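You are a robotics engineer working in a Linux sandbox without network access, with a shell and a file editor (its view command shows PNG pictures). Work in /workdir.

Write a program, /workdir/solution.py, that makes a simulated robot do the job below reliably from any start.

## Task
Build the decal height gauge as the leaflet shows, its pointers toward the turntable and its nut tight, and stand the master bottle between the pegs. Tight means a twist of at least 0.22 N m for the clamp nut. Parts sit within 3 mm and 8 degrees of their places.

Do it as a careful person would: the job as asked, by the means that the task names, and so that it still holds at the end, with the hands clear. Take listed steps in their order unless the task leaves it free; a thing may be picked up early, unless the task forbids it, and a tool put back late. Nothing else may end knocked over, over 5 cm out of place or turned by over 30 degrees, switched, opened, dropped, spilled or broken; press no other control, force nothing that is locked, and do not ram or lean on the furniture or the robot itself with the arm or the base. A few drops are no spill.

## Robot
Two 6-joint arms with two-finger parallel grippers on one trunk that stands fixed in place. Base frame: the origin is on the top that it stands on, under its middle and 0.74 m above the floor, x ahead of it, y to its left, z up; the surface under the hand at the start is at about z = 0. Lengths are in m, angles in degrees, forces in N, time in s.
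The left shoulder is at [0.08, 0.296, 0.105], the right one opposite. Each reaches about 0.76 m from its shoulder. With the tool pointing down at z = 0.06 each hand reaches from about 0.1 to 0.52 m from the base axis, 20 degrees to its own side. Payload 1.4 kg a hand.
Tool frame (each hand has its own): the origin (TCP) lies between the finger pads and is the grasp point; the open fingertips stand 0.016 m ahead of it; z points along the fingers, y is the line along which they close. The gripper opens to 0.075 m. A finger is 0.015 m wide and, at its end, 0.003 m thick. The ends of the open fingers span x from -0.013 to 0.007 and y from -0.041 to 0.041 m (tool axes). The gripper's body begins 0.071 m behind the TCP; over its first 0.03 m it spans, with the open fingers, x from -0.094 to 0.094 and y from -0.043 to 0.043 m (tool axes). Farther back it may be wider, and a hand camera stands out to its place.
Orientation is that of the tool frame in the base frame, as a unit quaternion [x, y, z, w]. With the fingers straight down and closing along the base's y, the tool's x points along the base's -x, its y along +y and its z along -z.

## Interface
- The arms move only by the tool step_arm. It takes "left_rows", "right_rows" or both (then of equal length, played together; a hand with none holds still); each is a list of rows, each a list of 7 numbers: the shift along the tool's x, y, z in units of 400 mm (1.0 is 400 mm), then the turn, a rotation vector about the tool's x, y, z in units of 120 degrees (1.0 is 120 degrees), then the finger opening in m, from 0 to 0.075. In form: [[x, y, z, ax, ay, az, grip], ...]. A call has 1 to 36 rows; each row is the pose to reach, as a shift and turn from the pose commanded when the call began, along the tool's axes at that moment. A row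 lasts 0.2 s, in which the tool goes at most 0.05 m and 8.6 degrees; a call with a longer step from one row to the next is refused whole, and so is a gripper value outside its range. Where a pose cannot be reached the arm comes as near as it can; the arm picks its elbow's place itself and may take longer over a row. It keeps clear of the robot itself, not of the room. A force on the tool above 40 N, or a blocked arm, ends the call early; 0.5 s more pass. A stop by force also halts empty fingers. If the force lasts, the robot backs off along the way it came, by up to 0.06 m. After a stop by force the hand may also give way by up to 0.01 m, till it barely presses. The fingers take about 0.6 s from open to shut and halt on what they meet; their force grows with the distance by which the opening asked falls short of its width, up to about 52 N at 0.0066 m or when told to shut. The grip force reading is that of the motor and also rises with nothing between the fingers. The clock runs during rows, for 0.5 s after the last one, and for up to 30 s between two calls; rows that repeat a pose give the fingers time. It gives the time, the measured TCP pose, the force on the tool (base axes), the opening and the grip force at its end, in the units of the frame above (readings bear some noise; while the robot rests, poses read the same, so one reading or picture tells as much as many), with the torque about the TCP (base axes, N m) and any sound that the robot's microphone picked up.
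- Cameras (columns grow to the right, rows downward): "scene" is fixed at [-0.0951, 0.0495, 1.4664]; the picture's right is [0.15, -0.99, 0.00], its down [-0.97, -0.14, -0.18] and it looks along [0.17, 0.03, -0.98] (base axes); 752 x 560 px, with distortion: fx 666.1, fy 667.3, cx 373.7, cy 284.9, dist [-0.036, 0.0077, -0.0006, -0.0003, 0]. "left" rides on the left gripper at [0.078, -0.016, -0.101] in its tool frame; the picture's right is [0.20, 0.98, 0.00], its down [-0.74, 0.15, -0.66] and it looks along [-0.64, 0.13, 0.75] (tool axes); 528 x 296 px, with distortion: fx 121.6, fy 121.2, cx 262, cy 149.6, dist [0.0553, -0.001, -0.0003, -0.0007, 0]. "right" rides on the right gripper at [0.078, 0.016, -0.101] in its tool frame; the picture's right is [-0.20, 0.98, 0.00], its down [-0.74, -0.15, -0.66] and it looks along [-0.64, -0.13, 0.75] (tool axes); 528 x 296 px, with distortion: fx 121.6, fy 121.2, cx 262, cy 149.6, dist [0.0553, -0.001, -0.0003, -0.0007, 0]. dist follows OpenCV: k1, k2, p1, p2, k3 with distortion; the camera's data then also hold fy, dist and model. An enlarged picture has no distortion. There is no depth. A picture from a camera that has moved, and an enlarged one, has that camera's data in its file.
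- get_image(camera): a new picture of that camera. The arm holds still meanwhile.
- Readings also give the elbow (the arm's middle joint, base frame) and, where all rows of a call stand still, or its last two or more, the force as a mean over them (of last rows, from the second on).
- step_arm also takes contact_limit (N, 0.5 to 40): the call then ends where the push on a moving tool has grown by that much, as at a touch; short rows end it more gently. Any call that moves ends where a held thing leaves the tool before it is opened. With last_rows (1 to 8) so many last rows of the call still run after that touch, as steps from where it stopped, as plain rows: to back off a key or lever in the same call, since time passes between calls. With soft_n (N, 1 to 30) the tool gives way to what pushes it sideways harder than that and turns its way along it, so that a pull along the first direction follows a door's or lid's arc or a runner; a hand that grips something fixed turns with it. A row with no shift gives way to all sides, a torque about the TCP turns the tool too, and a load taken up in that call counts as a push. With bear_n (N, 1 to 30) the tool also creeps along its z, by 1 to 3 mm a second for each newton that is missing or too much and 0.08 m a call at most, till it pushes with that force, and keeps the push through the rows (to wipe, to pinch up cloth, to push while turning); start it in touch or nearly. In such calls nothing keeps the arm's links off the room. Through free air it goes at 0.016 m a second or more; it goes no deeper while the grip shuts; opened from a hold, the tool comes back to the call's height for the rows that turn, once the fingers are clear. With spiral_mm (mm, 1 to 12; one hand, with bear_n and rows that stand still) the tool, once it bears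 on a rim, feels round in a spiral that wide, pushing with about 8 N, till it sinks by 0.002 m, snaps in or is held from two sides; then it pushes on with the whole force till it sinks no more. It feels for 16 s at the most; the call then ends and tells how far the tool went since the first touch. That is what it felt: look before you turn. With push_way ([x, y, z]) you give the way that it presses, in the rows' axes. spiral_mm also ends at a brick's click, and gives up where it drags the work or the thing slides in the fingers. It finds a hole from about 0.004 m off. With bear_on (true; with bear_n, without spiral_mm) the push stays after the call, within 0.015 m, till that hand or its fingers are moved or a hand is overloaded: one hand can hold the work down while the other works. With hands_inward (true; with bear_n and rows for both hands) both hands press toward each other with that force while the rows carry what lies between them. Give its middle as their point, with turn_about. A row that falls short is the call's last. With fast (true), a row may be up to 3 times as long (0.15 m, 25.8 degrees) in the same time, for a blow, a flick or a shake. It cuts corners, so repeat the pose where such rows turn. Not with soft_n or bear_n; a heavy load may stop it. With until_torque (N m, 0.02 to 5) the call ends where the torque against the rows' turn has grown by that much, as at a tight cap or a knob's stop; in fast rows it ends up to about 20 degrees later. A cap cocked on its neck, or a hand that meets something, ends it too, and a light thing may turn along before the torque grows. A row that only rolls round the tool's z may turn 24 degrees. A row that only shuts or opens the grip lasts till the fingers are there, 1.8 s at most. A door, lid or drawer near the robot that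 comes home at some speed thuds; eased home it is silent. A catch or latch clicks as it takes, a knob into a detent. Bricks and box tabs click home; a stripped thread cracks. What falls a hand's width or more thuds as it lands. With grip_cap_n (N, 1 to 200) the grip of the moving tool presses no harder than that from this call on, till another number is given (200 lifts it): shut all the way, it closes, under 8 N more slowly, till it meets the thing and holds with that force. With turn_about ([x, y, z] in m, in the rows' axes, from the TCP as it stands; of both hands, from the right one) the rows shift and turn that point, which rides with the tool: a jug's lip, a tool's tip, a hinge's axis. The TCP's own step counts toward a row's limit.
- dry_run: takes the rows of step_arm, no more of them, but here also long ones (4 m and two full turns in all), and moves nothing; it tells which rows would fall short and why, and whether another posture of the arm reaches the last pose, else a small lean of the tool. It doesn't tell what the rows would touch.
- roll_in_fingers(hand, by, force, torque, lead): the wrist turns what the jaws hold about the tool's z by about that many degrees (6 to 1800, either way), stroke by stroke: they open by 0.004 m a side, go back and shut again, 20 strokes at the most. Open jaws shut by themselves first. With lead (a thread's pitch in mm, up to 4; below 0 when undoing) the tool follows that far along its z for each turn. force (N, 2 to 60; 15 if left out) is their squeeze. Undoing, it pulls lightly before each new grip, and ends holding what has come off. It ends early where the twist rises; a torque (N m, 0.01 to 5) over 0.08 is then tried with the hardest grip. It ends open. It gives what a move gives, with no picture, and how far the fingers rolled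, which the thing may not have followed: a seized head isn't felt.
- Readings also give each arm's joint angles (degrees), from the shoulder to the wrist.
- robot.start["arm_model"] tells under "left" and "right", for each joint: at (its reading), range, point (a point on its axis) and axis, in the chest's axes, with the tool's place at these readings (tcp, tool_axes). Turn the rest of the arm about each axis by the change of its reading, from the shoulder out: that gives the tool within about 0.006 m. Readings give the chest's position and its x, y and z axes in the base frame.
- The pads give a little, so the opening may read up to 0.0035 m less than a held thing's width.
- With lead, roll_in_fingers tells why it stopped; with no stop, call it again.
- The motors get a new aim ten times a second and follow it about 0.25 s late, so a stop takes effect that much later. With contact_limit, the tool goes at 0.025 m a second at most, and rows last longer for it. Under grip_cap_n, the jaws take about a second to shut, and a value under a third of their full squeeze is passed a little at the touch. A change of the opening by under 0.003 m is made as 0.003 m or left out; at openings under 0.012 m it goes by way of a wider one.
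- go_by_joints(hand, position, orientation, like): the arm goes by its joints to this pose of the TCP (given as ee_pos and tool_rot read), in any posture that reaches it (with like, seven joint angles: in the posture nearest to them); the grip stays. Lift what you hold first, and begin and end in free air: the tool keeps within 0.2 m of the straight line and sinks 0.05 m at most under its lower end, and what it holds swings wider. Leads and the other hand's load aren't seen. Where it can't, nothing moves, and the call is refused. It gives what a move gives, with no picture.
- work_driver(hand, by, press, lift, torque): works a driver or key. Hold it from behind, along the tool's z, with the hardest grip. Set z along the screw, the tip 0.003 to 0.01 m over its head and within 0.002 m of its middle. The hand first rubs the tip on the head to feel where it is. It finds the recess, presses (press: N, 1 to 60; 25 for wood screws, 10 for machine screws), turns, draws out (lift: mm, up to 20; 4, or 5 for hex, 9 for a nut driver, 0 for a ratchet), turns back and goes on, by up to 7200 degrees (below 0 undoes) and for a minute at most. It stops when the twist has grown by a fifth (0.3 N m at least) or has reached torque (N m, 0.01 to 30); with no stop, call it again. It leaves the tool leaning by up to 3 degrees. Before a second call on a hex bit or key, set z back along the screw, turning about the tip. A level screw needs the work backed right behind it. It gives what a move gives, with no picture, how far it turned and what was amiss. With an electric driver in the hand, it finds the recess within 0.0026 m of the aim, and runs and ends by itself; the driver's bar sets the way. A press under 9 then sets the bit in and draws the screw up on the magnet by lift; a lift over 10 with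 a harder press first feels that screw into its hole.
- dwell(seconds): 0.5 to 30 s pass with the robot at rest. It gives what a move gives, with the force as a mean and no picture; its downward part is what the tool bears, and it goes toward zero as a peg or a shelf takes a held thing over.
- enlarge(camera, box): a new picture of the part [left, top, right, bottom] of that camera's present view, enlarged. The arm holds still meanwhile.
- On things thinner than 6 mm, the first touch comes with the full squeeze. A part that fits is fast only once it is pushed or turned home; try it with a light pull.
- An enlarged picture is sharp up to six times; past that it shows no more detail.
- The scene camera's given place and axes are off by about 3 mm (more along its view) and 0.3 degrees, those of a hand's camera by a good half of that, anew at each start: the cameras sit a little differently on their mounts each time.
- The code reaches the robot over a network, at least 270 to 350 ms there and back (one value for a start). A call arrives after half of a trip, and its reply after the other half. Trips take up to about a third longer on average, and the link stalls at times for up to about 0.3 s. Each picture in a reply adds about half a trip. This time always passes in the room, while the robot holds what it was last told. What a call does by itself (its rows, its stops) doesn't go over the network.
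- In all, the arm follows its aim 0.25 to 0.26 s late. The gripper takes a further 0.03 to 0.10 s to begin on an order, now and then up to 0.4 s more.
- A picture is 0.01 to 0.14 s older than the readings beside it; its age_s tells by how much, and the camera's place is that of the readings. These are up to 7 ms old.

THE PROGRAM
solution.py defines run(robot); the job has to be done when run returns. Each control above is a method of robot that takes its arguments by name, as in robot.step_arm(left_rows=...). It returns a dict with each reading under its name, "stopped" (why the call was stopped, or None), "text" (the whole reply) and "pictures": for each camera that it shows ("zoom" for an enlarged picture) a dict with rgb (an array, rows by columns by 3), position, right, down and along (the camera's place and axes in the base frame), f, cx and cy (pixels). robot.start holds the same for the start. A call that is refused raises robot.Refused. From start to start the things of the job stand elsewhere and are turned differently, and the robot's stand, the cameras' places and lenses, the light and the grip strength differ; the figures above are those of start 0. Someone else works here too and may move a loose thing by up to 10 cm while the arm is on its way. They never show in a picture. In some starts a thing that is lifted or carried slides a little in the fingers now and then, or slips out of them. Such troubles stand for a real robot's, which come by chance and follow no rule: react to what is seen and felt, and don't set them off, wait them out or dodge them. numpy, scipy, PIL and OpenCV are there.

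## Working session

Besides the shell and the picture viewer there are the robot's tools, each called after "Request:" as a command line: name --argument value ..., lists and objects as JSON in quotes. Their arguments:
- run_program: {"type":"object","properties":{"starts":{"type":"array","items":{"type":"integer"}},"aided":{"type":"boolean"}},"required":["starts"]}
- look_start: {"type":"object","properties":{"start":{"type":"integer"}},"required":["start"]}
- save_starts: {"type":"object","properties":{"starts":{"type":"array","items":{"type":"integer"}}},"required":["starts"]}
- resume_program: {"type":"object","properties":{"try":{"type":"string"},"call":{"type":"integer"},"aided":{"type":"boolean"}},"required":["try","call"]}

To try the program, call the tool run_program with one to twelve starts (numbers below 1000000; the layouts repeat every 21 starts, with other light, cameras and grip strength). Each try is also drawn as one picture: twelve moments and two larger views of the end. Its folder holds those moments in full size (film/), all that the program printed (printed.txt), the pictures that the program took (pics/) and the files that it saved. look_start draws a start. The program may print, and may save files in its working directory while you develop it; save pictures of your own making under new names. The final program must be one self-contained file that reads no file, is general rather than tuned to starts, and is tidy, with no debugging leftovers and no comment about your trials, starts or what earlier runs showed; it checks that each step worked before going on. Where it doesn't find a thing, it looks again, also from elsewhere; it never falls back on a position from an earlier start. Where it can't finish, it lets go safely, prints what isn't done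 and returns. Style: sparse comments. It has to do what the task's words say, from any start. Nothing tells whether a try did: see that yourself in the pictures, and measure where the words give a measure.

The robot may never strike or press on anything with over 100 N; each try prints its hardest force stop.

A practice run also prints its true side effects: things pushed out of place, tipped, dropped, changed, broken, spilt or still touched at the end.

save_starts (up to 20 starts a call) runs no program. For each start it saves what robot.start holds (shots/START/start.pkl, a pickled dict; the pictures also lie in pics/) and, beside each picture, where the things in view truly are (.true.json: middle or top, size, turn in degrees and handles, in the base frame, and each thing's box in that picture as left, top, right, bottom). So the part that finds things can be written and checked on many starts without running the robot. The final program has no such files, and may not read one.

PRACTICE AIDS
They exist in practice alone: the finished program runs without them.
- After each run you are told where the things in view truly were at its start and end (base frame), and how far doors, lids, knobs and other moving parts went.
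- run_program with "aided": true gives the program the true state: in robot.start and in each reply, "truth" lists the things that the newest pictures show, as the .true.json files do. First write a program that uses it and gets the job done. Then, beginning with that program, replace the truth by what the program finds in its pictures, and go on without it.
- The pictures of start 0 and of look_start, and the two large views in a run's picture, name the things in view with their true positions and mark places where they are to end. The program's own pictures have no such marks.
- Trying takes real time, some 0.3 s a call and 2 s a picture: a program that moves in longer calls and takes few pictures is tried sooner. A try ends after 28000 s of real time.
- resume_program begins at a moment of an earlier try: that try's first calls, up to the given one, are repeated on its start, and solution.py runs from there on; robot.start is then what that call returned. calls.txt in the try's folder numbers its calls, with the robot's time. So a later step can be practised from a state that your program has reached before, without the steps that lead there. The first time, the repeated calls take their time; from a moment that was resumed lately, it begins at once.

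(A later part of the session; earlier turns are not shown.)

View /workdir/runs/041_start2011/ov/0408.jpg

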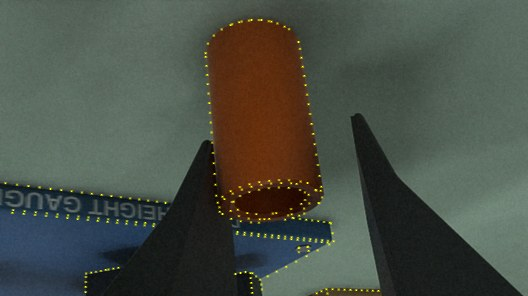

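View /workdir/runs/041_start2011/ov/0404.jpg

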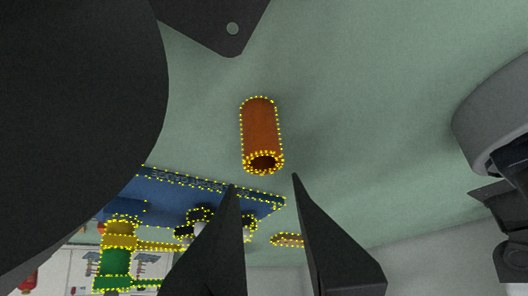

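Request:
run_program --starts '[2020,2021,2022,2023,2024,2025,2026,2027,2028,2029,2030,2031]' --aided true

```text
start 2020: the program ran to its end; ended at 1699 s after 710 calls; force stops 0; side effects: none; picture: runs/042_start2020/film.png
truly, at the start (base frame, m): bronze bush middle [0.624, 0.581, 0.011], turned -112.0 degrees; thrust bearing middle [0.295, 0.327, 0.006], turned 177.0 degrees; turntable cross middle [0.408, 0.433, 0.007], turned -102.0 degrees; centring peg middle [0.672, 0.519, 0.014], turned -95.0 degrees; centring peg middle [0.663, 0.338, 0.017], turned -135.0 degrees; centring peg middle [0.631, 0.306, 0.017], turned -135.0 degrees; centring peg middle [0.599, 0.274, 0.017], turned -135.0 degrees; square column middle [0.482, 0.058, 0.103], turned -125.0 degrees; yellow spacer middle [0.104, 0.12, 0.008], turned -88.0 degrees; yellow pointer middle [0.212, -0.014, 0.006], turned 136.0 degrees; green spacer middle [0.353, -0.128, 0.014], turned 37.0 degrees; green pointer middle [0.072, -0.109, 0.006], turned 134.0 degrees; orange spacer middle [0.325, 0.244, 0.023], turned 113.0 degrees; orange pointer middle [0.219, 0.132, 0.006], turned 115.0 degrees; purple spacer middle [0.446, 0.005, 0.01], turned 71.0 degrees; purple pointer middle [0.267, 0.0, 0.006], turned 133.0 degrees
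truly, at the end (base frame, m): bronze bush middle [0.399, 0.194, 0.023], turned -156.0 degrees; thrust bearing middle [0.399, 0.194, 0.018], turned 147.0 degrees; turntable cross middle [0.4, 0.194, 0.03], turned -133.0 degrees; centring peg middle [0.399, 0.237, 0.039], turned -148.0 degrees; centring peg middle [0.356, 0.193, 0.039], turned -150.0 degrees; centring peg middle [0.443, 0.195, 0.039], turned -148.0 degrees; square column middle [0.323, 0.118, 0.116], turned -134.0 degrees; orange spacer middle [0.323, 0.118, 0.128], turned 98.0 degrees; purple spacer middle [0.324, 0.118, 0.172], turned 67.0 degrees; purple pointer middle [0.341, 0.135, 0.188], turned -138.0 degrees; master bottle middle [0.401, 0.193, 0.141], turned -156.0 degrees; clamp nut middle [0.323, 0.118, 0.213], turned -152.0 degrees
nut tightened; the motors read 0.54 N m
DONE

start 2021: the program ran to its end; ended at 2073 s after 799 calls; force stops 0; side effects: none; picture: runs/042_start2021/film.png
truly, at the start (base frame, m): bronze bush middle [0.316, -0.159, 0.011], turned 151.0 degrees; thrust bearing middle [0.0, -0.138, 0.006], turned -12.0 degrees; turntable cross middle [0.126, -0.13, 0.007], turned -123.0 degrees; centring peg middle [-0.003, 0.08, 0.017], turned 0.0 degrees; centring peg middle [0.042, 0.08, 0.017], turned 0.0 degrees; centring peg middle [0.087, 0.08, 0.017], turned 0.0 degrees; centring peg middle [0.177, -0.007, 0.014], turned 147.0 degrees; square column middle [0.542, -0.159, 0.103], turned -89.0 degrees; yellow spacer middle [0.422, 0.125, 0.008], turned 145.0 degrees; yellow pointer middle [0.608, 0.036, 0.006], turned -91.0 degrees; green spacer middle [0.381, -0.211, 0.014], turned 9.0 degrees; green pointer middle [0.72, 0.128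, 0.006], turned -95.0 degrees; orange spacer middle [0.65, 0.196, 0.023], turned 58.0 degrees; orange pointer middle [0.525, -0.078, 0.006], turned -82.0 degrees; purple spacer middle [0.592, -0.207, 0.01], turned 126.0 degrees; purple pointer middle [0.694, -0.079, 0.006], turned -69.0 degrees
truly, at the end (base frame, m): turntable cross middle [0.33, -0.005, 0.03], turned 1.0 degrees; centring peg middle [0.3, -0.036, 0.039], turned 15.0 degrees; centring peg middle [0.362, -0.035, 0.04], turned -46.0 degrees; centring peg middle [0.36, 0.026, 0.039], turned 163.0 degrees; square column middle [0.438, -0.005, 0.116], turned -89.0 degrees; yellow spacer middle [0.438, -0.006, 0.045], turned 159.0 degrees; yellow pointer middle [0.414, -0.005, 0.059], turned 1.0 degrees; green spacer middle [0.438, -0.006, 0.079], turned 25.0 degrees; green pointer middle [0.413, -0.006, 0.099], turned 1.0 degrees; orange spacer middle [0.439, -0.005, 0.128], turned 29.0 degrees; orange pointer middle [0.413, -0.005, 0.156], turned 0.0 degrees; purple spacer middle [0.438, -0.005, 0.172], turned 138.0 degrees; purple pointer middle [0.413, -0.004, 0.188], turned -4.0 degrees; thick washer middle [0.438, -0.005, 0.198], turned -166.0 degrees; master bottle middle [0.332, -0.007, 0.141], turned 91.0 degrees; clamp nut middle [0.438, -0.005, 0.213], turned 174.0 degrees
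no free way for the left arm
nut tightened; the motors read 0.67 N m
DONE

start 2022: the program ran to its end; ended at 1954 s after 802 calls; force stops 1, the hardest at 40 N; side effects: none; picture: runs/042_start2022/film.png
truly, at the start (base frame, m): bronze bush middle [0.291, 0.256, 0.011], turned -42.0 degrees; thrust bearing middle [0.762, 0.505, 0.006], turned -115.0 degrees; turntable cross middle [0.745, 0.197, 0.007], turned 76.0 degrees; centring peg middle [0.695, 0.369, 0.017], turned -135.0 degrees; centring peg middle [0.663, 0.338, 0.017], turned -135.0 degrees; centring peg middle [0.631, 0.306, 0.017], turned -135.0 degrees; centring peg middle [0.561, 0.263, 0.014], turned 71.0 degrees; square column middle [0.267, -0.161, 0.103], turned 140.0 degrees; yellow spacer middle [0.445, 0.01, 0.008], turned 118.0 degrees; yellow pointer middle [0.176, 0.013, 0.006], turned 136.0 degrees; green spacer middle [0.271, -0.028, 0.014], turned 43.0 degrees; green pointer middle [0.093, -0.102, 0.006], turned 108.0 degrees; orange spacer middle [0.02, -0.142, 0.023], turned -88.0 degrees; orange pointer middle [0.196, 0.113, 0.006], turned 112.0 degrees; purple spacer middle [0.063, 0.127, 0.01], turned 81.0 degrees; purple pointer middle [0.152, -0.047, 0.006], turned -63.0 degrees
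truly, at the end (base frame, m): bronze bush middle [0.4, 0.194, 0.023], turned -22.0 degrees; turntable cross middle [0.4, 0.194, 0.03], turned 46.0 degrees; centring peg middle [0.357, 0.193, 0.039], turned -150.0 degrees; centring peg middle [0.399, 0.237, 0.039], turned -146.0 degrees; centring peg middle [0.401, 0.151, 0.039], turned -164.0 degrees; centring peg middle [0.443, 0.195, 0.04], turned 45.0 degrees; square column middle [0.323, 0.118, 0.116], turned 137.0 degrees; yellow spacer middle [0.323, 0.119, 0.045], turned 109.0 degrees; yellow pointer middle [0.34, 0.135, 0.059], turned -135.0 degrees; green pointer middle [0.34, 0.136, 0.099], turned -133.0 degrees; orange spacer middle [0.324, 0.117, 0.128], turned 3.0 degrees; orange pointer middle [0.341, 0.136, 0.156], turned -135.0 degrees; purple pointer middle [0.342, 0.134, 0.188], turned -138.0 degrees; master bottle middle [0.403, 0.194, 0.141], turned 88.0 degrees; clamp nut middle [0.323, 0.118, 0.213], turned -144.0 degrees
the column does not go home
nut tightened; the motors read 0.52 N m
DONE

start 2023: the program ran to its end; ended at 1647 s after 671 calls; force stops 0; side effects: none; picture: runs/042_start2023/film.png
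truly, at the start (base frame, m): bronze bush middle [0.1, 0.157, 0.011], turned 96.0 degrees; thrust bearing middle [0.13, 0.009, 0.006], turned 124.0 degrees; turntable cross middle [0.265, 0.054, 0.007], turned -167.0 degrees; centring peg middle [0.384, 0.238, 0.014], turned 14.0 degrees; centring peg middle [0.38, 0.158, 0.017], turned -90.0 degrees; centring peg middle [0.38, 0.113, 0.017], turned -90.0 degrees; centring peg middle [0.38, 0.068, 0.017], turned -90.0 degrees; square column middle [0.435, -0.212, 0.103], turned 124.0 degrees; yellow spacer middle [0.128, -0.145, 0.008], turned -106.0 degrees; yellow pointer middle [0.27, -0.408, 0.006], turned 166.0 degrees; green spacer middle [0.351, -0.514, 0.014], turned 23.0 degrees; green pointer middle [0.261, -0.549, 0.006], turned 162.0 degrees; orange spacer middle [0.464, -0.485, 0.023], turned -12.0 degrees; orange pointer middle [0.33, -0.319, 0.006], turned 172.0 degrees; purple spacer middle [0.422, -0.103, 0.01], turned -130.0 degrees; purple pointer middle [0.241, -0.478, 0.006], turned 169.0 degrees
truly, at the end (base frame, m): turntable cross middle [0.296, -0.13, 0.03], turned 93.0 degrees; centring peg middle [0.325, -0.099, 0.039], turned 31.0 degrees; centring peg middle [0.327, -0.159, 0.039], turned -116.0 degrees; centring peg middle [0.267, -0.161, 0.039], turned -118.0 degrees; centring peg middle [0.265, -0.101, 0.039], turned -119.0 degrees; square column middle [0.295, -0.238, 0.116], turned 92.0 degrees; yellow pointer middle [0.294, -0.213, 0.059], turned -88.0 degrees; green spacer middle [0.295, -0.238, 0.079], turned 69.0 degrees; green pointer middle [0.294, -0.213, 0.099], turned -88.0 degrees; orange spacer middle [0.294, -0.238, 0.128], turned 34.0 degrees; orange pointer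 middle [0.296, -0.213, 0.156], turned -92.0 degrees; purple spacer middle [0.295, -0.238, 0.172], turned -176.0 degrees; purple pointer middle [0.296, -0.213, 0.188], turned -92.0 degrees; thick washer middle [0.295, -0.238, 0.198], turned 154.0 degrees; master bottle middle [0.297, -0.13, 0.141], turned 20.0 degrees; clamp nut middle [0.295, -0.238, 0.213], turned -138.0 degrees
the column did not come up
the right arm was stopped on its way
nut tightened; the motors read 0.58 N m
DONE

start 2024: the simulator could not run this start; take another

start 2025: the program ran to its end; ended at 1571 s after 643 calls; force stops 0; side effects: none; picture: runs/042_start2025/film.png
truly, at the start (base frame, m): bronze bush middle [0.196, 0.597, 0.011], turned 132.0 degrees; turntable cross middle [0.099, 0.588, 0.007], turned -172.0 degrees; centring peg middle [0.291, 0.612, 0.014], turned -37.0 degrees; centring peg middle [0.38, 0.558, 0.017], turned -90.0 degrees; centring peg middle [0.38, 0.513, 0.017], turned -90.0 degrees; centring peg middle [0.38, 0.468, 0.017], turned -90.0 degrees; square column middle [0.38, 0.124, 0.103], turned -106.0 degrees; yellow spacer middle [0.2, -0.113, 0.008], turned 29.0 degrees; yellow pointer middle [0.345, -0.008, 0.006], turned 169.0 degrees; green spacer middle [0.139, 0.2, 0.014], turned -125.0 degrees; green pointer middle [0.45, -0.093, 0.006], turned 179.0 degrees; orange spacer middle [0.208, 0.024, 0.023], turned -108.0 degrees; orange pointer middle [0.293, 0.058, 0.006], turned 164.0 degrees; purple spacer middle [0.318, -0.166, 0.01], turned -139.0 degrees; purple pointer middle [0.287, -0.081, 0.006], turned -168.0 degrees; thick washer middle [0.047, 0.152, 0.005], turned 45.0 degrees
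truly, at the end (base frame, m): bronze bush middle [0.295, 0.27, 0.023], turned 60.0 degrees; turntable cross middle [0.296, 0.269, 0.03], turned 91.0 degrees; centring peg middle [0.326, 0.3, 0.039], turned -96.0 degrees; centring peg middle [0.266, 0.299, 0.039], turned -135.0 degrees; centring peg middle [0.327, 0.24, 0.039], turned -134.0 degrees; centring peg middle [0.267, 0.239, 0.039], turned -135.0 degrees; square column middle [0.295, 0.162, 0.116], turned -89.0 degrees; yellow pointer middle [0.295, 0.187, 0.059], turned -90.0 degrees; green spacer middle [0.296, 0.162, 0.079], turned 162.0 degrees; green pointer middle [0.295, 0.187, 0.099], turned -89.0 degrees; orange spacer middle [0.294, 0.162, 0.128], turned -76.0 degrees; orange pointer middle [0.295, 0.187, 0.156], turned -90.0 degrees; purple spacer middle [0.295, 0.162, 0.172], turned -110.0 degrees; purple pointer middle [0.296, 0.187, 0.188], turned -94.0 degrees; thick washer middle [0.295, 0.162, 0.198], turned 27.0 degrees; master bottle middle [0.296, 0.269, 0.141], turned -98.0 degrees
the hand met something beside the washer
the hand met something beside the washer
nut tightened; the motors read 0.56 N m
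DONE

start 2026: the program ran to its end; ended at 1305 s after 730 calls; force stops 0; side effects: none; picture: runs/042_start2026/film.png
truly, at the start (base frame, m): bronze bush middle [0.702, 0.286, 0.011], turned -4.0 degrees; thrust bearing middle [0.718, 0.213, 0.006], turned 130.0 degrees; turntable cross middle [0.604, 0.48, 0.007], turned -156.0 degrees; centring peg middle [0.768, 0.401, 0.014], turned 169.0 degrees; centring peg middle [0.663, 0.338, 0.017], turned -135.0 degrees; centring peg middle [0.631, 0.306, 0.017], turned -135.0 degrees; centring peg middle [0.599, 0.274, 0.017], turned -135.0 degrees; square column middle [0.48, 0.423, 0.01], turned 35.0 degrees; yellow spacer middle [0.207, 0.206, 0.008], turned 148.0 degrees; yellow pointer middle [0.164, 0.019, 0.006], turned 133.0 degrees; green spacer middle [0.476, 0.033, 0.014], turned 32.0 degrees; green pointer middle [0.182, -0.175, 0.006], turned 152.0 degrees; orange spacer middle [0.083, -0.063, 0.023], turned 31.0 degrees; orange pointer middle [0.249, 0.013, 0.006], turned 146.0 degrees; purple spacer middle [0.041, -0.092, 0.01], turned 34.0 degrees; purple pointer middle [0.137, -0.035, 0.006], turned 121.0 degrees
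truly, at the end (base frame, m): bronze bush middle [0.4, 0.194, 0.023], turned 13.0 degrees; thrust bearing middle [0.401, 0.194, 0.018], turned 163.0 degrees; turntable cross middle [0.401, 0.194, 0.03], turned -168.0 degrees; centring peg middle [0.179, -0.112, 0.007], turned 2.0 degrees; centring peg middle [0.364, 0.218, 0.039], turned -87.0 degrees; centring peg middle [0.631, 0.306, 0.017], turned -135.0 degrees; centring peg middle [0.599, 0.274, 0.017], turned -135.0 degrees; square column middle [0.48, 0.423, 0.01], turned 35.0 degrees; yellow spacer middle [0.203, 0.19, 0.008], turned 154.0 degrees; yellow pointer middle [0.164, 0.019, 0.006], turned 133.0 degrees; green spacer middle [0.476, 0.033, 0.014], turned 32.0 degrees; green pointer middle [0.179, -0.166, 0.006], turned 164.0 degrees; orange spacer middle [0.083, -0.063, 0.023], turned 31.0 degrees; orange pointer middle [0.246, 0.01, 0.006], turned 146.0 degrees; purple spacer middle [0.041, -0.092, 0.01], turned 34.0 degrees; purple pointer middle [0.137, -0.035, 0.006], turned 121.0 degrees
the peg 2 does not go home
the fingers did not close on the peg 2
the fingers did not close on the peg 2
the hand met something beside the peg 2
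the hand met something beside the peg 2
the fingers did not close on the peg 2
Defeat('the peg 2 could not be fitted')

start 2027: the program ran to its end; ended at 1796 s after 792 calls; force stops 0; side effects: none; picture: runs/042_start2027/film.png
truly, at the start (base frame, m): bronze bush middle [0.043, -0.06, 0.011], turned 3.0 degrees; thrust bearing middle [0.297, 0.197, 0.006], turned 4.0 degrees; turntable cross middle [0.152, -0.125, 0.007], turned -175.0 degrees; centring peg middle [0.38, 0.203, 0.017], turned -90.0 degrees; centring peg middle [0.38, 0.158, 0.017], turned -90.0 degrees; centring peg middle [0.38, 0.113, 0.017], turned -90.0 degrees; centring peg middle [0.38, 0.068, 0.017], turned -90.0 degrees; square column middle [0.12, -0.375, 0.103], turned 174.0 degrees; yellow spacer middle [0.12, -0.567, 0.008], turned -24.0 degrees; yellow pointer middle [0.249, -0.413, 0.006], turned -164.0 degrees; green spacer middle [0.227, -0.65, 0.014], turned -105.0 degrees; green pointer middle [0.244, -0.566, 0.006], turned -168.0 degrees; orange spacer middle [0.311, -0.298, 0.023], turned -162.0 degrees; orange pointer middle [0.325, -0.345, 0.006], turned -180.0 degrees; purple spacer middle [0.437, -0.592, 0.01], turned -3.0 degrees; purple pointer middle [0.35, -0.497, 0.006], turned -167.0 degrees
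truly, at the end (base frame, m): thrust bearing middle [0.295, -0.131, 0.018], turned -26.0 degrees; turntable cross middle [0.294, -0.13, 0.03], turned 90.0 degrees; centring peg middle [0.264, -0.101, 0.039], turned -137.0 degrees; centring peg middle [0.264, -0.161, 0.039], turned -121.0 degrees; centring peg middle [0.324, -0.161, 0.039], turned -120.0 degrees; centring peg middle [0.325, -0.1, 0.039], turned -105.0 degrees; square column middle [0.295, -0.238, 0.116], turned -178.0 degrees; yellow spacer middle [0.295, -0.237, 0.045], turned 63.0 degrees; yellow pointer middle [0.294, -0.214, 0.059], turned -88.0 degrees; green spacer middle [0.295, -0.238, 0.079], turned -28.0 degrees; green pointer middle [0.295, -0.213, 0.099], turned -90.0 degrees; orange spacer middle [0.295, -0.237, 0.128], turned -163.0 degrees; orange pointer middle [0.295, -0.213, 0.156], turned -89.0 degrees; purple spacer middle [0.294, -0.238, 0.172], turned 43.0 degrees; purple pointer middle [0.296, -0.213, 0.188], turned -92.0 degrees; thick washer middle [0.296, -0.238, 0.198], turned -177.0 degrees
no free way for the left arm
the column does not go home
nut tightened; the motors read 0.55 N m
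DONE

start 2028: the program ran to its end; ended at 1512 s after 627 calls; force stops 0; side effects: none; picture: runs/042_start2028/film.png
truly, at the start (base frame, m): bronze bush middle [0.469, -0.25, 0.011], turned -8.0 degrees; thrust bearing middle [0.287, 0.013, 0.006], turned -89.0 degrees; turntable cross middle [0.158, -0.007, 0.007], turned 178.0 degrees; centring peg middle [0.25, 0.317, 0.014], turned -167.0 degrees; centring peg middle [0.38, 0.158, 0.017], turned -90.0 degrees; centring peg middle [0.38, 0.113, 0.017], turned -90.0 degrees; centring peg middle [0.38, 0.068, 0.017], turned -90.0 degrees; square column middle [0.163, -0.195, 0.103], turned 85.0 degrees; yellow spacer middle [0.055, -0.479, 0.008], turned -21.0 degrees; yellow pointer middle [0.29, -0.397, 0.006], turned -173.0 degrees; green spacer middle [0.428, -0.158, 0.014], turned -66.0 degrees; green pointer middle [0.264, -0.555, 0.006], turned 174.0 degrees; orange spacer middle [0.486, -0.538, 0.023], turned 70.0 degrees; orange pointer middle [0.325, -0.334, 0.006], turned -177.0 degrees; purple spacer middle [0.2, -0.318, 0.01], turned 124.0 degrees; purple pointer middle [0.45, -0.435, 0.006], turned 6.0 degrees
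truly, at the end (base frame, m): turntable cross middle [0.296, -0.129, 0.03], turned 88.0 degrees; centring peg middle [0.325, -0.161, 0.039], turned -122.0 degrees; centring peg middle [0.267, -0.098, 0.039], turned -121.0 degrees; centring peg middle [0.265, -0.159, 0.039], turned -122.0 degrees; square column middle [0.295, -0.238, 0.116], turned 92.0 degrees; yellow pointer middle [0.295, -0.213, 0.059], turned -88.0 degrees; green pointer middle [0.295, -0.213, 0.099], turned -90.0 degrees; orange spacer middle [0.294, -0.238, 0.128], turned 117.0 degrees; orange pointer middle [0.295, -0.213, 0.156], turned -90.0 degrees; purple spacer middle [0.295, -0.238, 0.172], turned 62.0 degrees; purple pointer middle [0.296, -0.213, 0.188], turned -92.0 degrees; thick washer middle [0.295, -0.238, 0.198], turned 133.0 degrees; master bottle middle [0.297, -0.131, 0.141], turned -103.0 degrees; clamp nut middle [0.295, -0.238, 0.213], turned -145.0 degrees; gauge leaflet middle [0.632, -0.308, 0.133], turned -90.0 degrees
nut tightened; the motors read 0.56 N m
DONE

start 2029: the program ran to its end; ended at 1502 s after 606 calls; force stops 0; side effects: none; picture: runs/042_start2029/film.png
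truly, at the start (base frame, m): bronze bush middle [0.209, 0.357, 0.011], turned -165.0 degrees; thrust bearing middle [0.248, 0.425, 0.006], turned -18.0 degrees; turntable cross middle [0.181, 0.619, 0.007], turned 122.0 degrees; centring peg middle [0.38, 0.603, 0.017], turned -90.0 degrees; centring peg middle [0.38, 0.558, 0.017], turned -90.0 degrees; centring peg middle [0.38, 0.513, 0.017], turned -90.0 degrees; centring peg middle [0.352, 0.404, 0.014], turned -121.0 degrees; square column middle [0.176, 0.098, 0.103], turned -170.0 degrees; yellow spacer middle [0.322, -0.174, 0.008], turned 46.0 degrees; yellow pointer middle [0.285, -0.016, 0.006], turned -170.0 degrees; green spacer middle [0.49, 0.102, 0.014], turned -57.0 degrees; green pointer middle [0.267, -0.121, 0.006], turned -172.0 degrees; orange spacer middle [0.425, -0.143, 0.023], turned 39.0 degrees; orange pointer middle [0.323, 0.062, 0.006], turned -121.0 degrees; purple spacer middle [0.475, 0.054, 0.01], turned -85.0 degrees; purple pointer middle [0.325, -0.069, 0.006], turned -180.0 degrees
truly, at the end (base frame, m): bronze bush middle [0.295, 0.27, 0.023], turned 150.0 degrees; thrust bearing middle [0.295, 0.27, 0.018], turned -48.0 degrees; turntable cross middle [0.295, 0.269, 0.03], turned 92.0 degrees; centring peg middle [0.325, 0.3, 0.039], turned -133.0 degrees; centring peg middle [0.264, 0.298, 0.039], turned -133.0 degrees; centring peg middle [0.266, 0.238, 0.039], turned -135.0 degrees; centring peg middle [0.326, 0.24, 0.039], turned -149.0 degrees; square column middle [0.295, 0.162, 0.116], turned -89.0 degrees; yellow spacer middle [0.295, 0.162, 0.045], turned 84.0 degrees; yellow pointer middle [0.295, 0.187, 0.059], turned -89.0 degrees; green spacer middle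 [0.296, 0.162, 0.079], turned -54.0 degrees; green pointer middle [0.295, 0.187, 0.099], turned -89.0 degrees; orange spacer middle [0.295, 0.162, 0.128], turned 55.0 degrees; orange pointer middle [0.296, 0.187, 0.156], turned -90.0 degrees; purple spacer middle [0.295, 0.162, 0.172], turned -87.0 degrees; purple pointer middle [0.297, 0.187, 0.188], turned -94.0 degrees
nut tightened; the motors read 0.54 N m
DONE

start 2030: the program ran to its end; ended at 1556 s after 641 calls; force stops 0; side effects: none; picture: runs/042_start2030/film.png
truly, at the start (base frame, m): bronze bush middle [0.227, 0.466, 0.011], turned -110.0 degrees; thrust bearing middle [0.502, 0.628, 0.006], turned 105.0 degrees; turntable cross middle [0.201, 0.621, 0.007], turned -113.0 degrees; centring peg middle [0.38, 0.603, 0.017], turned -90.0 degrees; centring peg middle [0.38, 0.558, 0.017], turned -90.0 degrees; centring peg middle [0.38, 0.513, 0.017], turned -90.0 degrees; centring peg middle [0.438, 0.366, 0.014], turned -133.0 degrees; square column middle [0.211, 0.124, 0.103], turned -132.0 degrees; yellow spacer middle [0.089, 0.104, 0.008], turned -30.0 degrees; yellow pointer middle [0.342, -0.012, 0.006], turned -161.0 degrees; green spacer middle [0.243, 0.407, 0.014], turned -31.0 degrees; green pointer middle [0.416, -0.144, 0.006], turned 151.0 degrees; orange spacer middle [0.207, -0.147, 0.023], turned 94.0 degrees; orange pointer middle [0.299, 0.069, 0.006], turned -173.0 degrees; purple spacer middle [0.13, 0.217, 0.01], turned 155.0 degrees; purple pointer middle [0.213, -0.012, 0.006], turned -8.0 degrees
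truly, at the end (base frame, m): bronze bush middle [0.295, 0.27, 0.023], turned -155.0 degrees; thrust bearing middle [0.296, 0.27, 0.018], turned 75.0 degrees; turntable cross middle [0.295, 0.269, 0.03], turned -179.0 degrees; centring peg middle [0.264, 0.299, 0.039], turned -136.0 degrees; centring peg middle [0.325, 0.239, 0.039], turned -134.0 degrees; centring peg middle [0.325, 0.3, 0.039], turned -120.0 degrees; square column middle [0.295, 0.162, 0.116], turned -89.0 degrees; yellow pointer middle [0.295, 0.187, 0.059], turned -89.0 degrees; green spacer middle [0.296, 0.162, 0.079], turned -134.0 degrees; green pointer middle [0.295, 0.186, 0.099], turned -90.0 degrees; orange spacer middle [0.294, 0.162, 0.128], turned 138.0 degrees; orange pointer middle [0.295, 0.187, 0.156], turned -90.0 degrees; purple spacer middle [0.295, 0.162, 0.172], turned 65.0 degrees; purple pointer middle [0.296, 0.187, 0.188], turned -93.0 degrees; thick washer middle [0.295, 0.162, 0.198], turned 66.0 degrees; master bottle middle [0.295, 0.269, 0.141], turned -143.0 degrees
nut tightened; the motors read 0.57 N m
DONE

start 2031: the simulator could not run this start; take another
```

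```bash
cd /workdir; awk '/== peg 1/,0' runs/042_start2026/log.txt | cut -c1-230 | head -150
```

```text
 195  362.8 == peg 1
 196  362.8     see scene z2.9 plate 0.73/0.2  0.0s
 197  362.8     see scene z2.8 plate 0.76/0.2  0.0s
 198  362.8     see scene z2.4   0.0s
 198  362.8   planned in 0.1s
 198  362.8  pick peg 1 left grip 0 tilt 45 slant 0 cost 1.0 short 0 
 199  369.1   travel left [  3.7  42.1 -21.   21.4  -2.8   4.7] 0.0s
 200  369.1     see left z1.7 peg 1 0.76/0.7 e=[-4.   2.8  0. ]t0 fing [0.86, 0.79] 0.2s
 201  369.1     see left z4.8 peg 1 0.85/0.7 e=[-3.9  2.8  0.1]t0 fing [0.91, 0.88] 0.0s
 202  374.2    glide err [-0.5 -1.6 -3.2] 0.2 pay 0.0 droop [-0.   0.2  0.5 -0.1  0.1  0. ] F [-1.1, -0.1, -0.7]
 203  378.8    glide err [ 0.6 -0.2  1.5] 0.3 pay 0.0 droop [ 0.   0.2  0.5 -0.1  0.   0. ] F [-0.7, -0.9, -1.0]
 204  378.8     see left z6.0 peg 1 0.77/0.7 e=[-3.9  2.8  0.1]t0 fing [0.91, 0.94] 0.1s
 205  382.8    glide err [ 0.7 -0.3  0.1] 0.1 pay 0.0 droop [ 0.   0.2  0.5 -0.1  0.   0. ] F [1.9, 0.8, 0.3]
 206  384.2   held gap 12.3 off [ 0.6  0.  -0.4] [0.  0.2 0. ]
 207  389.0    glide err [ 0.6 -0.4 -1.1] 0.1 pay 0.2 droop [-0.   0.2  0.5 -0.2  0.   0. ] F [-3.4, -0.7, -1.6]
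 208  392.4   travel left [ -9.  -14.3  44.   13.3  -3.5   5.8] 0.0s
 209  392.4     see left z1.4 plate 0.71/0.2; cross 0.76/1.0 e=[-4.4  2.3 -0.1]y0.1t0; peg 1 0.78/0.8 e=[-3.9  2.7  0.4]t0  0.3s
 210  397.6    glide err [1.6 0.6 3.3] 0.6 pay 0.1 droop [ 0.   0.1  0.4 -0.2  0.   0. ] F [-1.3, -0.5, -0.2]
 211  397.6     see left z5.5 plate 0.80/0.0; cross 0.73/0.5 e=[-4.3  2.2 -0.1]y0.0t0; peg 1 0.80/0.6 e=[-3.7  2.3  0.4]t0  0.1s
 212  402.2    glide err [0.7 0.9 1.8] 0.3 pay 0.1 droop [ 0.1  0.1  0.4 -0.1  0.1 -0. ] F [-0.3, -0.5, 0.0]
 213  402.2     see left z5.5 plate 0.79/0.0; cross 0.75/0.5 e=[-4.3  2.2 -0.1]y0.0t0; peg 1 0.80/0.8 e=[-3.6  2.7  0.7]t1  0.1s
 214  406.2   sink to 5.0: from [ 0.4  0.6 16.8] [ 0.1 -0.3  0.2] got [0.6 0.2 6.3] [-0.1  0.1 -0.1] True F [-0.7, -0.2, -0.6]
 215  409.6   sink to -1.0: from [0.6 0.2 6.3] [-0.1  0.1 -0.1] got [ 1.9 -0.2  0.8] [ 0.1 -0.3 -0.1] True F [-0.3, 1.4, -1.5]
 216  409.6     see left z2.4 plate 0.65/0.1; cross 0.71/1.0 e=[-4.3  2.2 -0.1]y0.1t0  0.4s
 218  411.8     see left z4.6 plate 0.57/0.0; peg 1 0.80/0.7 e=[-4.8  2.2  0.2]t0 fing [0.91, 0.95] 0.1s
 220  414.6     see left z4.4 plate 0.74/0.0; peg 1 0.79/0.7 e=[-4.7  2.3  0.1]t0 fing [0.88] 0.1s
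 220  414.6 == peg 2
 221  414.6     see scene z2.8   0.0s
 222  414.6     see scene z2.8 plate 0.77/0.1  0.0s
 223  414.6     see scene z2.4   0.0s
 223  414.6   planned in 0.2s
 223  414.6  pick peg 2 left grip 0 tilt 61 slant 33 cost 7.1 short 0 
 224  420.9   travel left [  5.   64.4 -49.9  13.4  21.  -43.8] 0.0s
 225  420.9     see left z1.6 peg 2 0.62/1.0 e=[-3.8  3.5  0.2]t0 fing [0.92, 0.89] 0.1s
 226  420.9     see left z4.6 peg 2 0.62/1.0 e=[-3.8  3.5  0.3]t0 fing [0.94, 0.94] 0.0s
 227  426.0    glide err [ -1.3  -3.5 -10.6] 1.2 pay 0.0 droop [-0.   0.3  0.4  0.   0.   0. ] F [7.6, 0.0, 0.1]
 228  430.4    glide err [ 1.8 -0.6  1.2] 0.5 pay 0.0 droop [-0.   0.4  0.2 -0.1 -0.   0. ] F [2.7, 0.6, -0.5]
 229  430.4     see left z6.0 peg 2 0.73/1.0 e=[-4.7  3.5  0.3]t0 fing [0.97, 0.95] 0.0s
 230  434.4    glide err [-1.5 -0.1 -3.9] 0.3 pay 0.0 droop [-0.   0.4  0.2 -0.1 -0.   0. ] F [-5.0, -0.8, -0.5]
 231  438.4    glide err [-1.7  0.3 -1. ] 0.2 pay 0.0 droop [ 0.   0.3  0.5 -0.2 -0.   0. ] F [-1.5, 0.5, -1.4]
 232  445.8    glide err [ 0.   0.1 -1.6] 0.1 pay 0.0 droop [ 0.   0.3  0.5 -0.2 -0.   0. ] F [0.3, 1.0, -0.9]
 233  447.1   held gap 16.4 off [-0.8  0.  -0.9] [-0.  -0.1 -0. ]
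 234  452.1    glide err [0.7 1.  5.3] 0.5 pay 0.2 droop [ 0.   0.2  0.5 -0.2 -0.   0. ] F [-2.0, -0.5, -1.4]
 235  456.7   travel left [-11.3 -31.1  65.2  -5.6 -17.4  12.1] 0.0s
 236  456.7     see left z1.3 plate 0.74/0.6; cross 0.83/0.9 e=[-4.2  2.2 -0.1]y-0.2t0; peg 2 0.36/1.0 e=[-6.1  1.7  2.6]t29  0.4s
 237  461.9    glide err [1.  0.4 2.5] 0.5 pay 0.1 droop [ 0.   0.1  0.5 -0.2  0.   0. ] F [-0.6, -0.1, 0.7]
 238  461.9     see left z5.2 plate 0.97/0.0; cross 0.78/0.9 e=[-4.2  2.2 -0.1]y-0.1t0; peg 2 0.28/1.0 e=[-6.1  1.5  2.5]t29  0.1s
 243  483.9   sink to 5.0: from [ 0.7  0.8 17.5] [ 0.4 -0.3  0. ] got [ 2.6  3.8 10.3] [ 1.  -0.7  0.1] False F [0.8, -1.6, -0.6]
 245  487.3     see left z1.3 plate 0.78/0.7; cross 0.79/0.9 e=[-4.1  2.3 -0.1]y0.0t0; peg 2 0.43/1.0 e=[-8.4  3.  16.5]t28  0.4s
 246  492.4    glide err [ 4.2 -1.7  8.2] 1.8 pay -0.2 droop [ 0.1  0.   0.4 -0.3 -0.1  0.1] F [-0.3, 0.3, 0.0]
 247  492.4     see left z5.1 plate 0.93/0.0; cross 0.63/0.9 e=[-4.   2.3 -0.1]y-0.2t0; peg 2 0.41/0.8 e=[-8.6  2.4 16.2]t29  0.1s
 248  497.0    glide err [ 4.5 -2.7  7.8] 2.0 pay -0.6 droop [ 0.1  0.   0.4 -0.3 -0.1  0.1] F [-0.2, 0.1, 1.7]
 249  497.0     see left z5.1 plate 0.92/0.0; cross 0.82/0.9 e=[-2.7  1.8  0.2]y-0.0t0; peg 2 0.39/0.8 e=[-8.2  2.2 16.1]t28  0.1s
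 250  501.8    glide err [ 4.7 -2.1  7.7] 1.8 pay -0.9 droop [ 0.1 -0.   0.3 -0.6 -0.2  0.1] F [-1.3, 0.0, 1.4]
 251  501.8     see left z5.1 plate 0.94/0.0; cross 0.79/0.9 e=[-2.7  2.1  1.4]y-0.2t1; peg 2 0.39/0.8 e=[-8.2  1.5 15.9]t28  0.1s
 252  506.5    glide err [ 5.3 -0.7  8. ] 1.6 pay -1.2 droop [ 0.1 -0.   0.1 -0.8 -0.1  0.2] F [0.9, 0.9, 3.7]
 253  506.5     see left z5.1 plate 0.92/0.0; cross 0.81/0.9 e=[-2.5  1.6  0.4]y0.3t0; peg 2 0.40/0.8 e=[-8.9  0.6 15.1]t28  0.1s
 254  511.1    glide err [ 4.3 -0.6  7.9] 1.5 pay -1.4 droop [ 0.1 -0.1 -0.  -0.8 -0.   0.4] F [1.3, 2.6, 4.6]
 255  511.1     see left z5.1 plate 0.95/0.0; cross 0.66/0.9 e=[-2.6  1.7  0.3]y0.4t0; peg 2 0.42/0.8 e=[-9.7  0.8 15.9]t27  0.1s
 256  515.9    glide err [ 4.3 -2.   7.5] 2.0 pay -1.7 droop [ 0.1 -0.2 -0.  -1.1  0.1  0.3] F [-0.9, -0.4, 3.7]
 261  538.3   sink to 5.0: from [ 5.   1.7 22.6] [ 0.5 -1.8  0.4] got [14.2 -7.4 19. ] [-0.6 -3.8 -1.9] False F [-0.5, -1.5, 5.8]
 263  541.9     see left z1.3 plate 0.57/0.7; cross 0.27/1.0 e=[-1.6  2.7 14.9]y-43.6t20; peg 2 0.32/0.8 e=[-8.8  3.6 15.7]t8  0.3s
 264  547.1    glide err [  0.3 -11.    3.9] 2.9 pay -2.0 droop [ 0.1 -0.2 -0.  -1.1  0.1  0.3] F [-1.1, -2.1, 2.5]
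 265  547.1     see left z5.3 plate 0.25/0.0; cross 0.15/0.9 e=[ 0.4  1.7 12.9]y-39.6t20; peg 1 0.06/0.5; peg 2 0.26/0.8 e=[-8.5  3.6 16.1]t4  0.1s
 266  551.7    glide err [  0.1 -10.6   4. ] 2.9 pay -2.3 droop [ 0.1 -0.2 -0.  -1.1  0.1  0.3] F [-1.6, -1.7, 4.1]
 267  551.7     see left z5.3 plate 0.25/0.0; cross 0.14/0.9 e=[-0.6  1.7 12.9]y-39.6t20; peg 1 0.07/0.5; peg 2 0.43/0.8 e=[-0.1  1.5 18.3]t4  0.1s
 268  556.5    glide err [ -8.5  -0.7 -11.3] 2.8 pay -1.9 droop [ 0.1 -0.2 -0.  -1.1  0.1  0.3] F [0.8, -0.1, 0.5]
 269  556.5     see left z6.0 plate 0.75/0.0; cross 0.20/0.6 e=[-2.6  0.7 -0.1]y-37.6t0; peg 2 0.52/0.7 e=[ 0.7 -0.3 19.1]t6  0.1s
 270  561.0    glide err [ -8.5   0.  -10.5] 2.6 pay -1.5 droop [ 0.  -0.1  0.1 -0.8 -0.1  0.2] F [-0.6, -0.8, 0.7]
 271  561.0     see left z6.0 plate 0.69/0.0; cross 0.16/0.6 e=[-2.6  0.7 -0.1]y-37.6t0; peg 2 0.54/0.6 e=[ 0.8  0.1 19.1]t7  0.1s
 272  565.6    glide err [ -8.2   0.7 -10. ] 2.6 pay -1.1 droop [ 0.  -0.1  0.1 -0.8 -0.1  0.2] F [2.4, 0.1, -1.5]
 273  565.6     see left z6.0 plate 0.68/0.0; cross 0.21/0.6 e=[-2.6  0.7 -0.1]y-37.6t0; peg 2 0.56/0.6 e=[ 0.3  0.3 19.2]t7  0.1s
 274  570.2    glide err [ -8.1   2.6 -10.1] 2.6 pay -0.7 droop [ 0.  -0.1  0.1 -0.8 -0.1  0.2] F [0.0, 0.8, -0.3]
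 275  573.6   sink to 5.0: from [-8.1 -3.9  4.3] [-1.   2.4 -0.3] got [-1.  -1.1  4.3] [-0.2  0.4  0.2] True F [1.6, 0.5, 0.7]
 280  595.1   sink to -1.0: from [-1.  -1.1  4.3] [-0.2  0.4  0.2] got [4.6 1.9 4.2] [ 0.4 -1.3  0.4] False F [0.9, 0.2, 1.1]
 281  598.7 **  the peg 2 does not go home
 283  609.4   travel left [ -48.8   16.7   30.1   30.1  -33.5 -108.9] 0.0s
 284  609.4     see left z1.6 peg 2 0.26/0.8 e=[0.6 4.2 6. ]t92  0.2s
 285  614.4    glide err [-1.3  4.2 -5.2] 1.8 pay -0.5 droop [ 0.  -0.   0.2 -0.6  0.   0. ] F [-1.6, -0.1, 0.3]
 286  614.4     see left z5.6 peg 2 0.46/0.7 e=[1.5 5.2 5.2]t93  0.0s
 287  618.9    glide err [-0.5  1.7 -2.9] 1.1 pay -0.4 droop [ 0.   0.   0.1 -0.4  0.1  0. ] F [0.5, -0.4, 0.2]
 288  618.9     see left z5.8 peg 2 0.34/0.8 e=[1.5 5.2 5. ]t94  0.0s
 289  623.4    glide err [-0.3  1.8 -2.6] 0.8 pay -0.2 droop [ 0.   0.1  0.1 -0.3  0.2 -0. ] F [0.3, 0.5, 0.2]
 290  623.4     see left z5.8 peg 2 0.33/0.7 e=[1.6 5.2 5.5]t94  0.0s
 291  627.1   sink to -1.0: from [-2.   0.5  1.3] [ 0.2 -0.6  0.5] got [-2.8 -0.7 -0.8] [-0.2  0.1  0.3] True F [0.3, -0.4, 3.4]
 293  628.5     see left z4.6 peg 2 0.18/1.0 e=[ 5.2 11.  10. ]t90 fing [0.93, 0.9] 0.0s
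 295  631.0     see scene z2.9 plate 0.83/0.4  0.1s
 296  631.0     see scene z2.8 plate 0.84/0.4; cross 0.12/0.9; peg 1 0.17/1.0  0.1s
 297  631.0     see scene z2.4   0.0s
 297  631.0   planned in 0.1s
 297  631.0  pick peg 2 left grip 0 tilt 47 slant 0 cost 2.6 short 0 
 298  640.3   travel left [-53.6  10.6  27.7  26.4 -41.5  58.7] 0.0s
 299  640.3     see left z1.7 peg 2 0.56/1.0 e=[-0.7  2.6 12.9]t90; orange pointer 0.30/0.8 fing [0.84, 0.84] 0.3s
 300  640.3     see left z4.8 peg 2 0.33/1.0 e=[-0.7  2.8 12.8]t90 fing [0.88, 0.92] 0.0s
 301  640.3     see scene z3.3 plate 0.82/0.6  0.1s
 302  640.3     see left z1.3   0.2s
 302  640.3     found orange pointer [224.4  25.7  -0. ] up 1.0 score 0.95
 303  647.1    glide err [-1.3  0.6 -0.9] 0.6 pay 0.0 droop [ 0.   0.2  0.1 -0.2  0.1  0. ] F [1.8, 0.9, 0.5]
 304  651.5    glide err [-1.3  1.6 -1.7] 0.4 pay 0.0 droop [ 0.1  0.2  0.2 -0.2  0.1  0. ] F [-0.7, 1.3, -0.4]
 305  651.5     see left z6.0 peg 2 0.52/1.0 e=[-1.8  0.7 12.1]t90 fing [0.89, 0.94] 0.1s
 306  655.6    glide err [ 1.  -0.5 -0.5] 0.2 pay 0.0 droop [ 0.1  0.2  0.2 -0.2  0.1  0. ] F [1.2, -1.9, 0.1]
 308  658.4 **  the fingers did not close on the peg 2
 310  660.5     see scene z2.8 plate 0.83/0.5  0.1s
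 311  660.5     see scene z2.8 plate 0.84/0.4; cross 0.13/0.9; peg 1 0.19/0.8  0.1s
 312  660.5     see scene z2.4   0.0s
 312  660.5   planned in 0.1s
 312  660.5  pick peg 2 left grip 0 tilt 37 slant 0 cost 3.8 short 0 
 313  669.9   travel left [ -49.3   13.    33.2   26.2  -34.9 -113.4] 0.1s
 314  669.9     see left z2.0 peg 2 0.10/0.8 e=[ 9.1 69.8 10.1]t90 fing [0.88, 0.79] 0.2s
 315  669.9     see left z5.7 peg 2 0.15/1.0 e=[ 9.1 69.8 10.1]t90 fing [0.92, 0.91] 0.0s
 316  669.9     see scene z3.9 plate 0.86/0.0  0.0s
 316  669.9     found peg 2 [ 198.3 -143.9    7. ] up 0.0 score 0.73
 317  669.9     see scene z2.8 plate 0.88/0.1  0.1s
 318  669.9     see scene z2.8 plate 0.83/0.4; cross 0.13/0.9; peg 1 0.12/1.0  0.1s
 319  669.9     see scene z2.4   0.0s
 319  669.9   planned in 8.0s
 319  669.9  pick peg 2 left grip 0 tilt 32 slant 28 cost 10.2 short 0 relay
 321  691.3   travel left [-68.8  46.2 -32.1  77.1 -32.6  98.8] 0.1s
 322  691.3     see left z1.7 peg 2 0.62/1.0 e=[12.9 -1.6  8. ]t90 fing [0.75, 0.82] 0.2s
 323  691.3     see left z4.9 peg 2 0.68/1.0 e=[12.9 -1.6  7.9]t90 fing [0.93, 0.94] 0.0s
 324  696.9    glide err [-1.   1.6  1.5] 0.2 pay 0.0 droop [ 0.1  0.   0.4 -0.2  0.   0.1] F [-2.2, 4.2, -1.5]
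 325  696.9     see left z6.0 peg 2 0.74/1.0 e=[12.9 -1.7  7.9]t90 fing [0.92, 0.96] 0.1s
 326  700.8    glide err [ 0.9 -1.3  0.5] 0.3 pay 0.0 droop [ 0.1  0.   0.4 -0.2  0.   0.1] F [1.2, -1.7, 0.7]
 327  704.8    glide err [0.2 0.3 0.2] 0.2 pay 0.0 droop [ 0.1  0.1  0.3 -0.1  0.   0.1] F [-0.9, 2.7, -1.1]
 328  706.2   held gap 16.3 off [0.  0.  0.3] [-0.  -0.1  0. ]
 329  710.8    glide err [ 0.5  0.1 -2.3] 0.2 pay 0.2 droop [ 0.1  0.1  0.3 -0.1  0.   0.1] F [-0.5, -1.3, 0.4]
 330  716.4   travel left [-77.2  17.9  13.8  25.    8.4 -12.5] 0.1s
 331  716.4     see left z1.4 peg 2 0.39/1.0 e=[-8.3 13.5  8.2]t91; green pointer 0.35/0.9  0.3s
 332  721.6    glide err [-0.2 -1.5  0.7] 0.3 pay 0.2 droop [ 0.1  0.2  0.3 -0.2  0.   0. ] F [-0.3, 1.9, 0.1]
 333  721.6     see left z4.9 peg 2 0.33/1.0 e=[-8.5 13.3  8.1]t91; green pointer 0.18/0.8  0.1s
 334  725.3   sink to -1.0: from [-4.1 -1.4  0.9] [ 0.  -0.1 -0.1] got [-0.  -1.2 -0.2] [ 0.3 -0.  -0. ] True F [-0.4, 0.7, 0.2]
 336  726.7     see left z4.0 peg 2 0.24/1.0 e=[-8.9 13.3  8. ]t90 fing [0.88, 0.85] 0.1s
 338  729.2     see scene z3.2   0.0s
 339  729.2     see left z1.3 peg 2 0.35/1.0  0.2s
 339  729.2     found green pointer [ 155.  -158.6   -0. ] up 1.0 score 0.85
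 340  729.2     see scene z2.8 plate 0.82/0.4; yellow spacer 0.06/0.9  0.1s
 341  729.2     see scene z2.8 plate 0.82/0.4; cross 0.12/0.9; peg 1 0.20/1.0  0.1s
 342  729.2     see scene z2.4   0.0s
 343  729.2     see scene z3.8 plate 0.75/0.6; peg 1 0.18/1.0  0.0s
 343  729.2     found yellow spacer [201.2 192.8   0. ] up 1.0 score 0.81
 343  729.2   planned in 0.1s
 344  740.0   travel left [ 39.8  10.1 -21.3  42.2   0.9   1.9] 0.1s
 344  740.0  pick peg 2 right grip 0 tilt 29 slant 0 cost 1.9 short 0 
 345  745.5   travel right [21.7 -7.1 50.7 50.7 26.4 80.8] 0.1s
 346  745.5     see right z1.9 peg 2 0.30/1.0 e=[-8.9 13.3  8. ]t90 fing [0.71, 0.84] 0.2s
 347  745.5     see right z5.5 peg 2 0.14/1.0 e=[-8.9 13.3  8. ]t90 fing [0.94, 0.86] 0.0s
 348  745.5     see scene z3.9   0.1s
 349  745.5     see right z1.3   0.2s
 349  745.5     found peg 2 [ 181.5 -115.1   -0. ] up 1.0 score 0.54
 350  745.5     see scene z2.8 plate 0.88/0.4  0.1s
```

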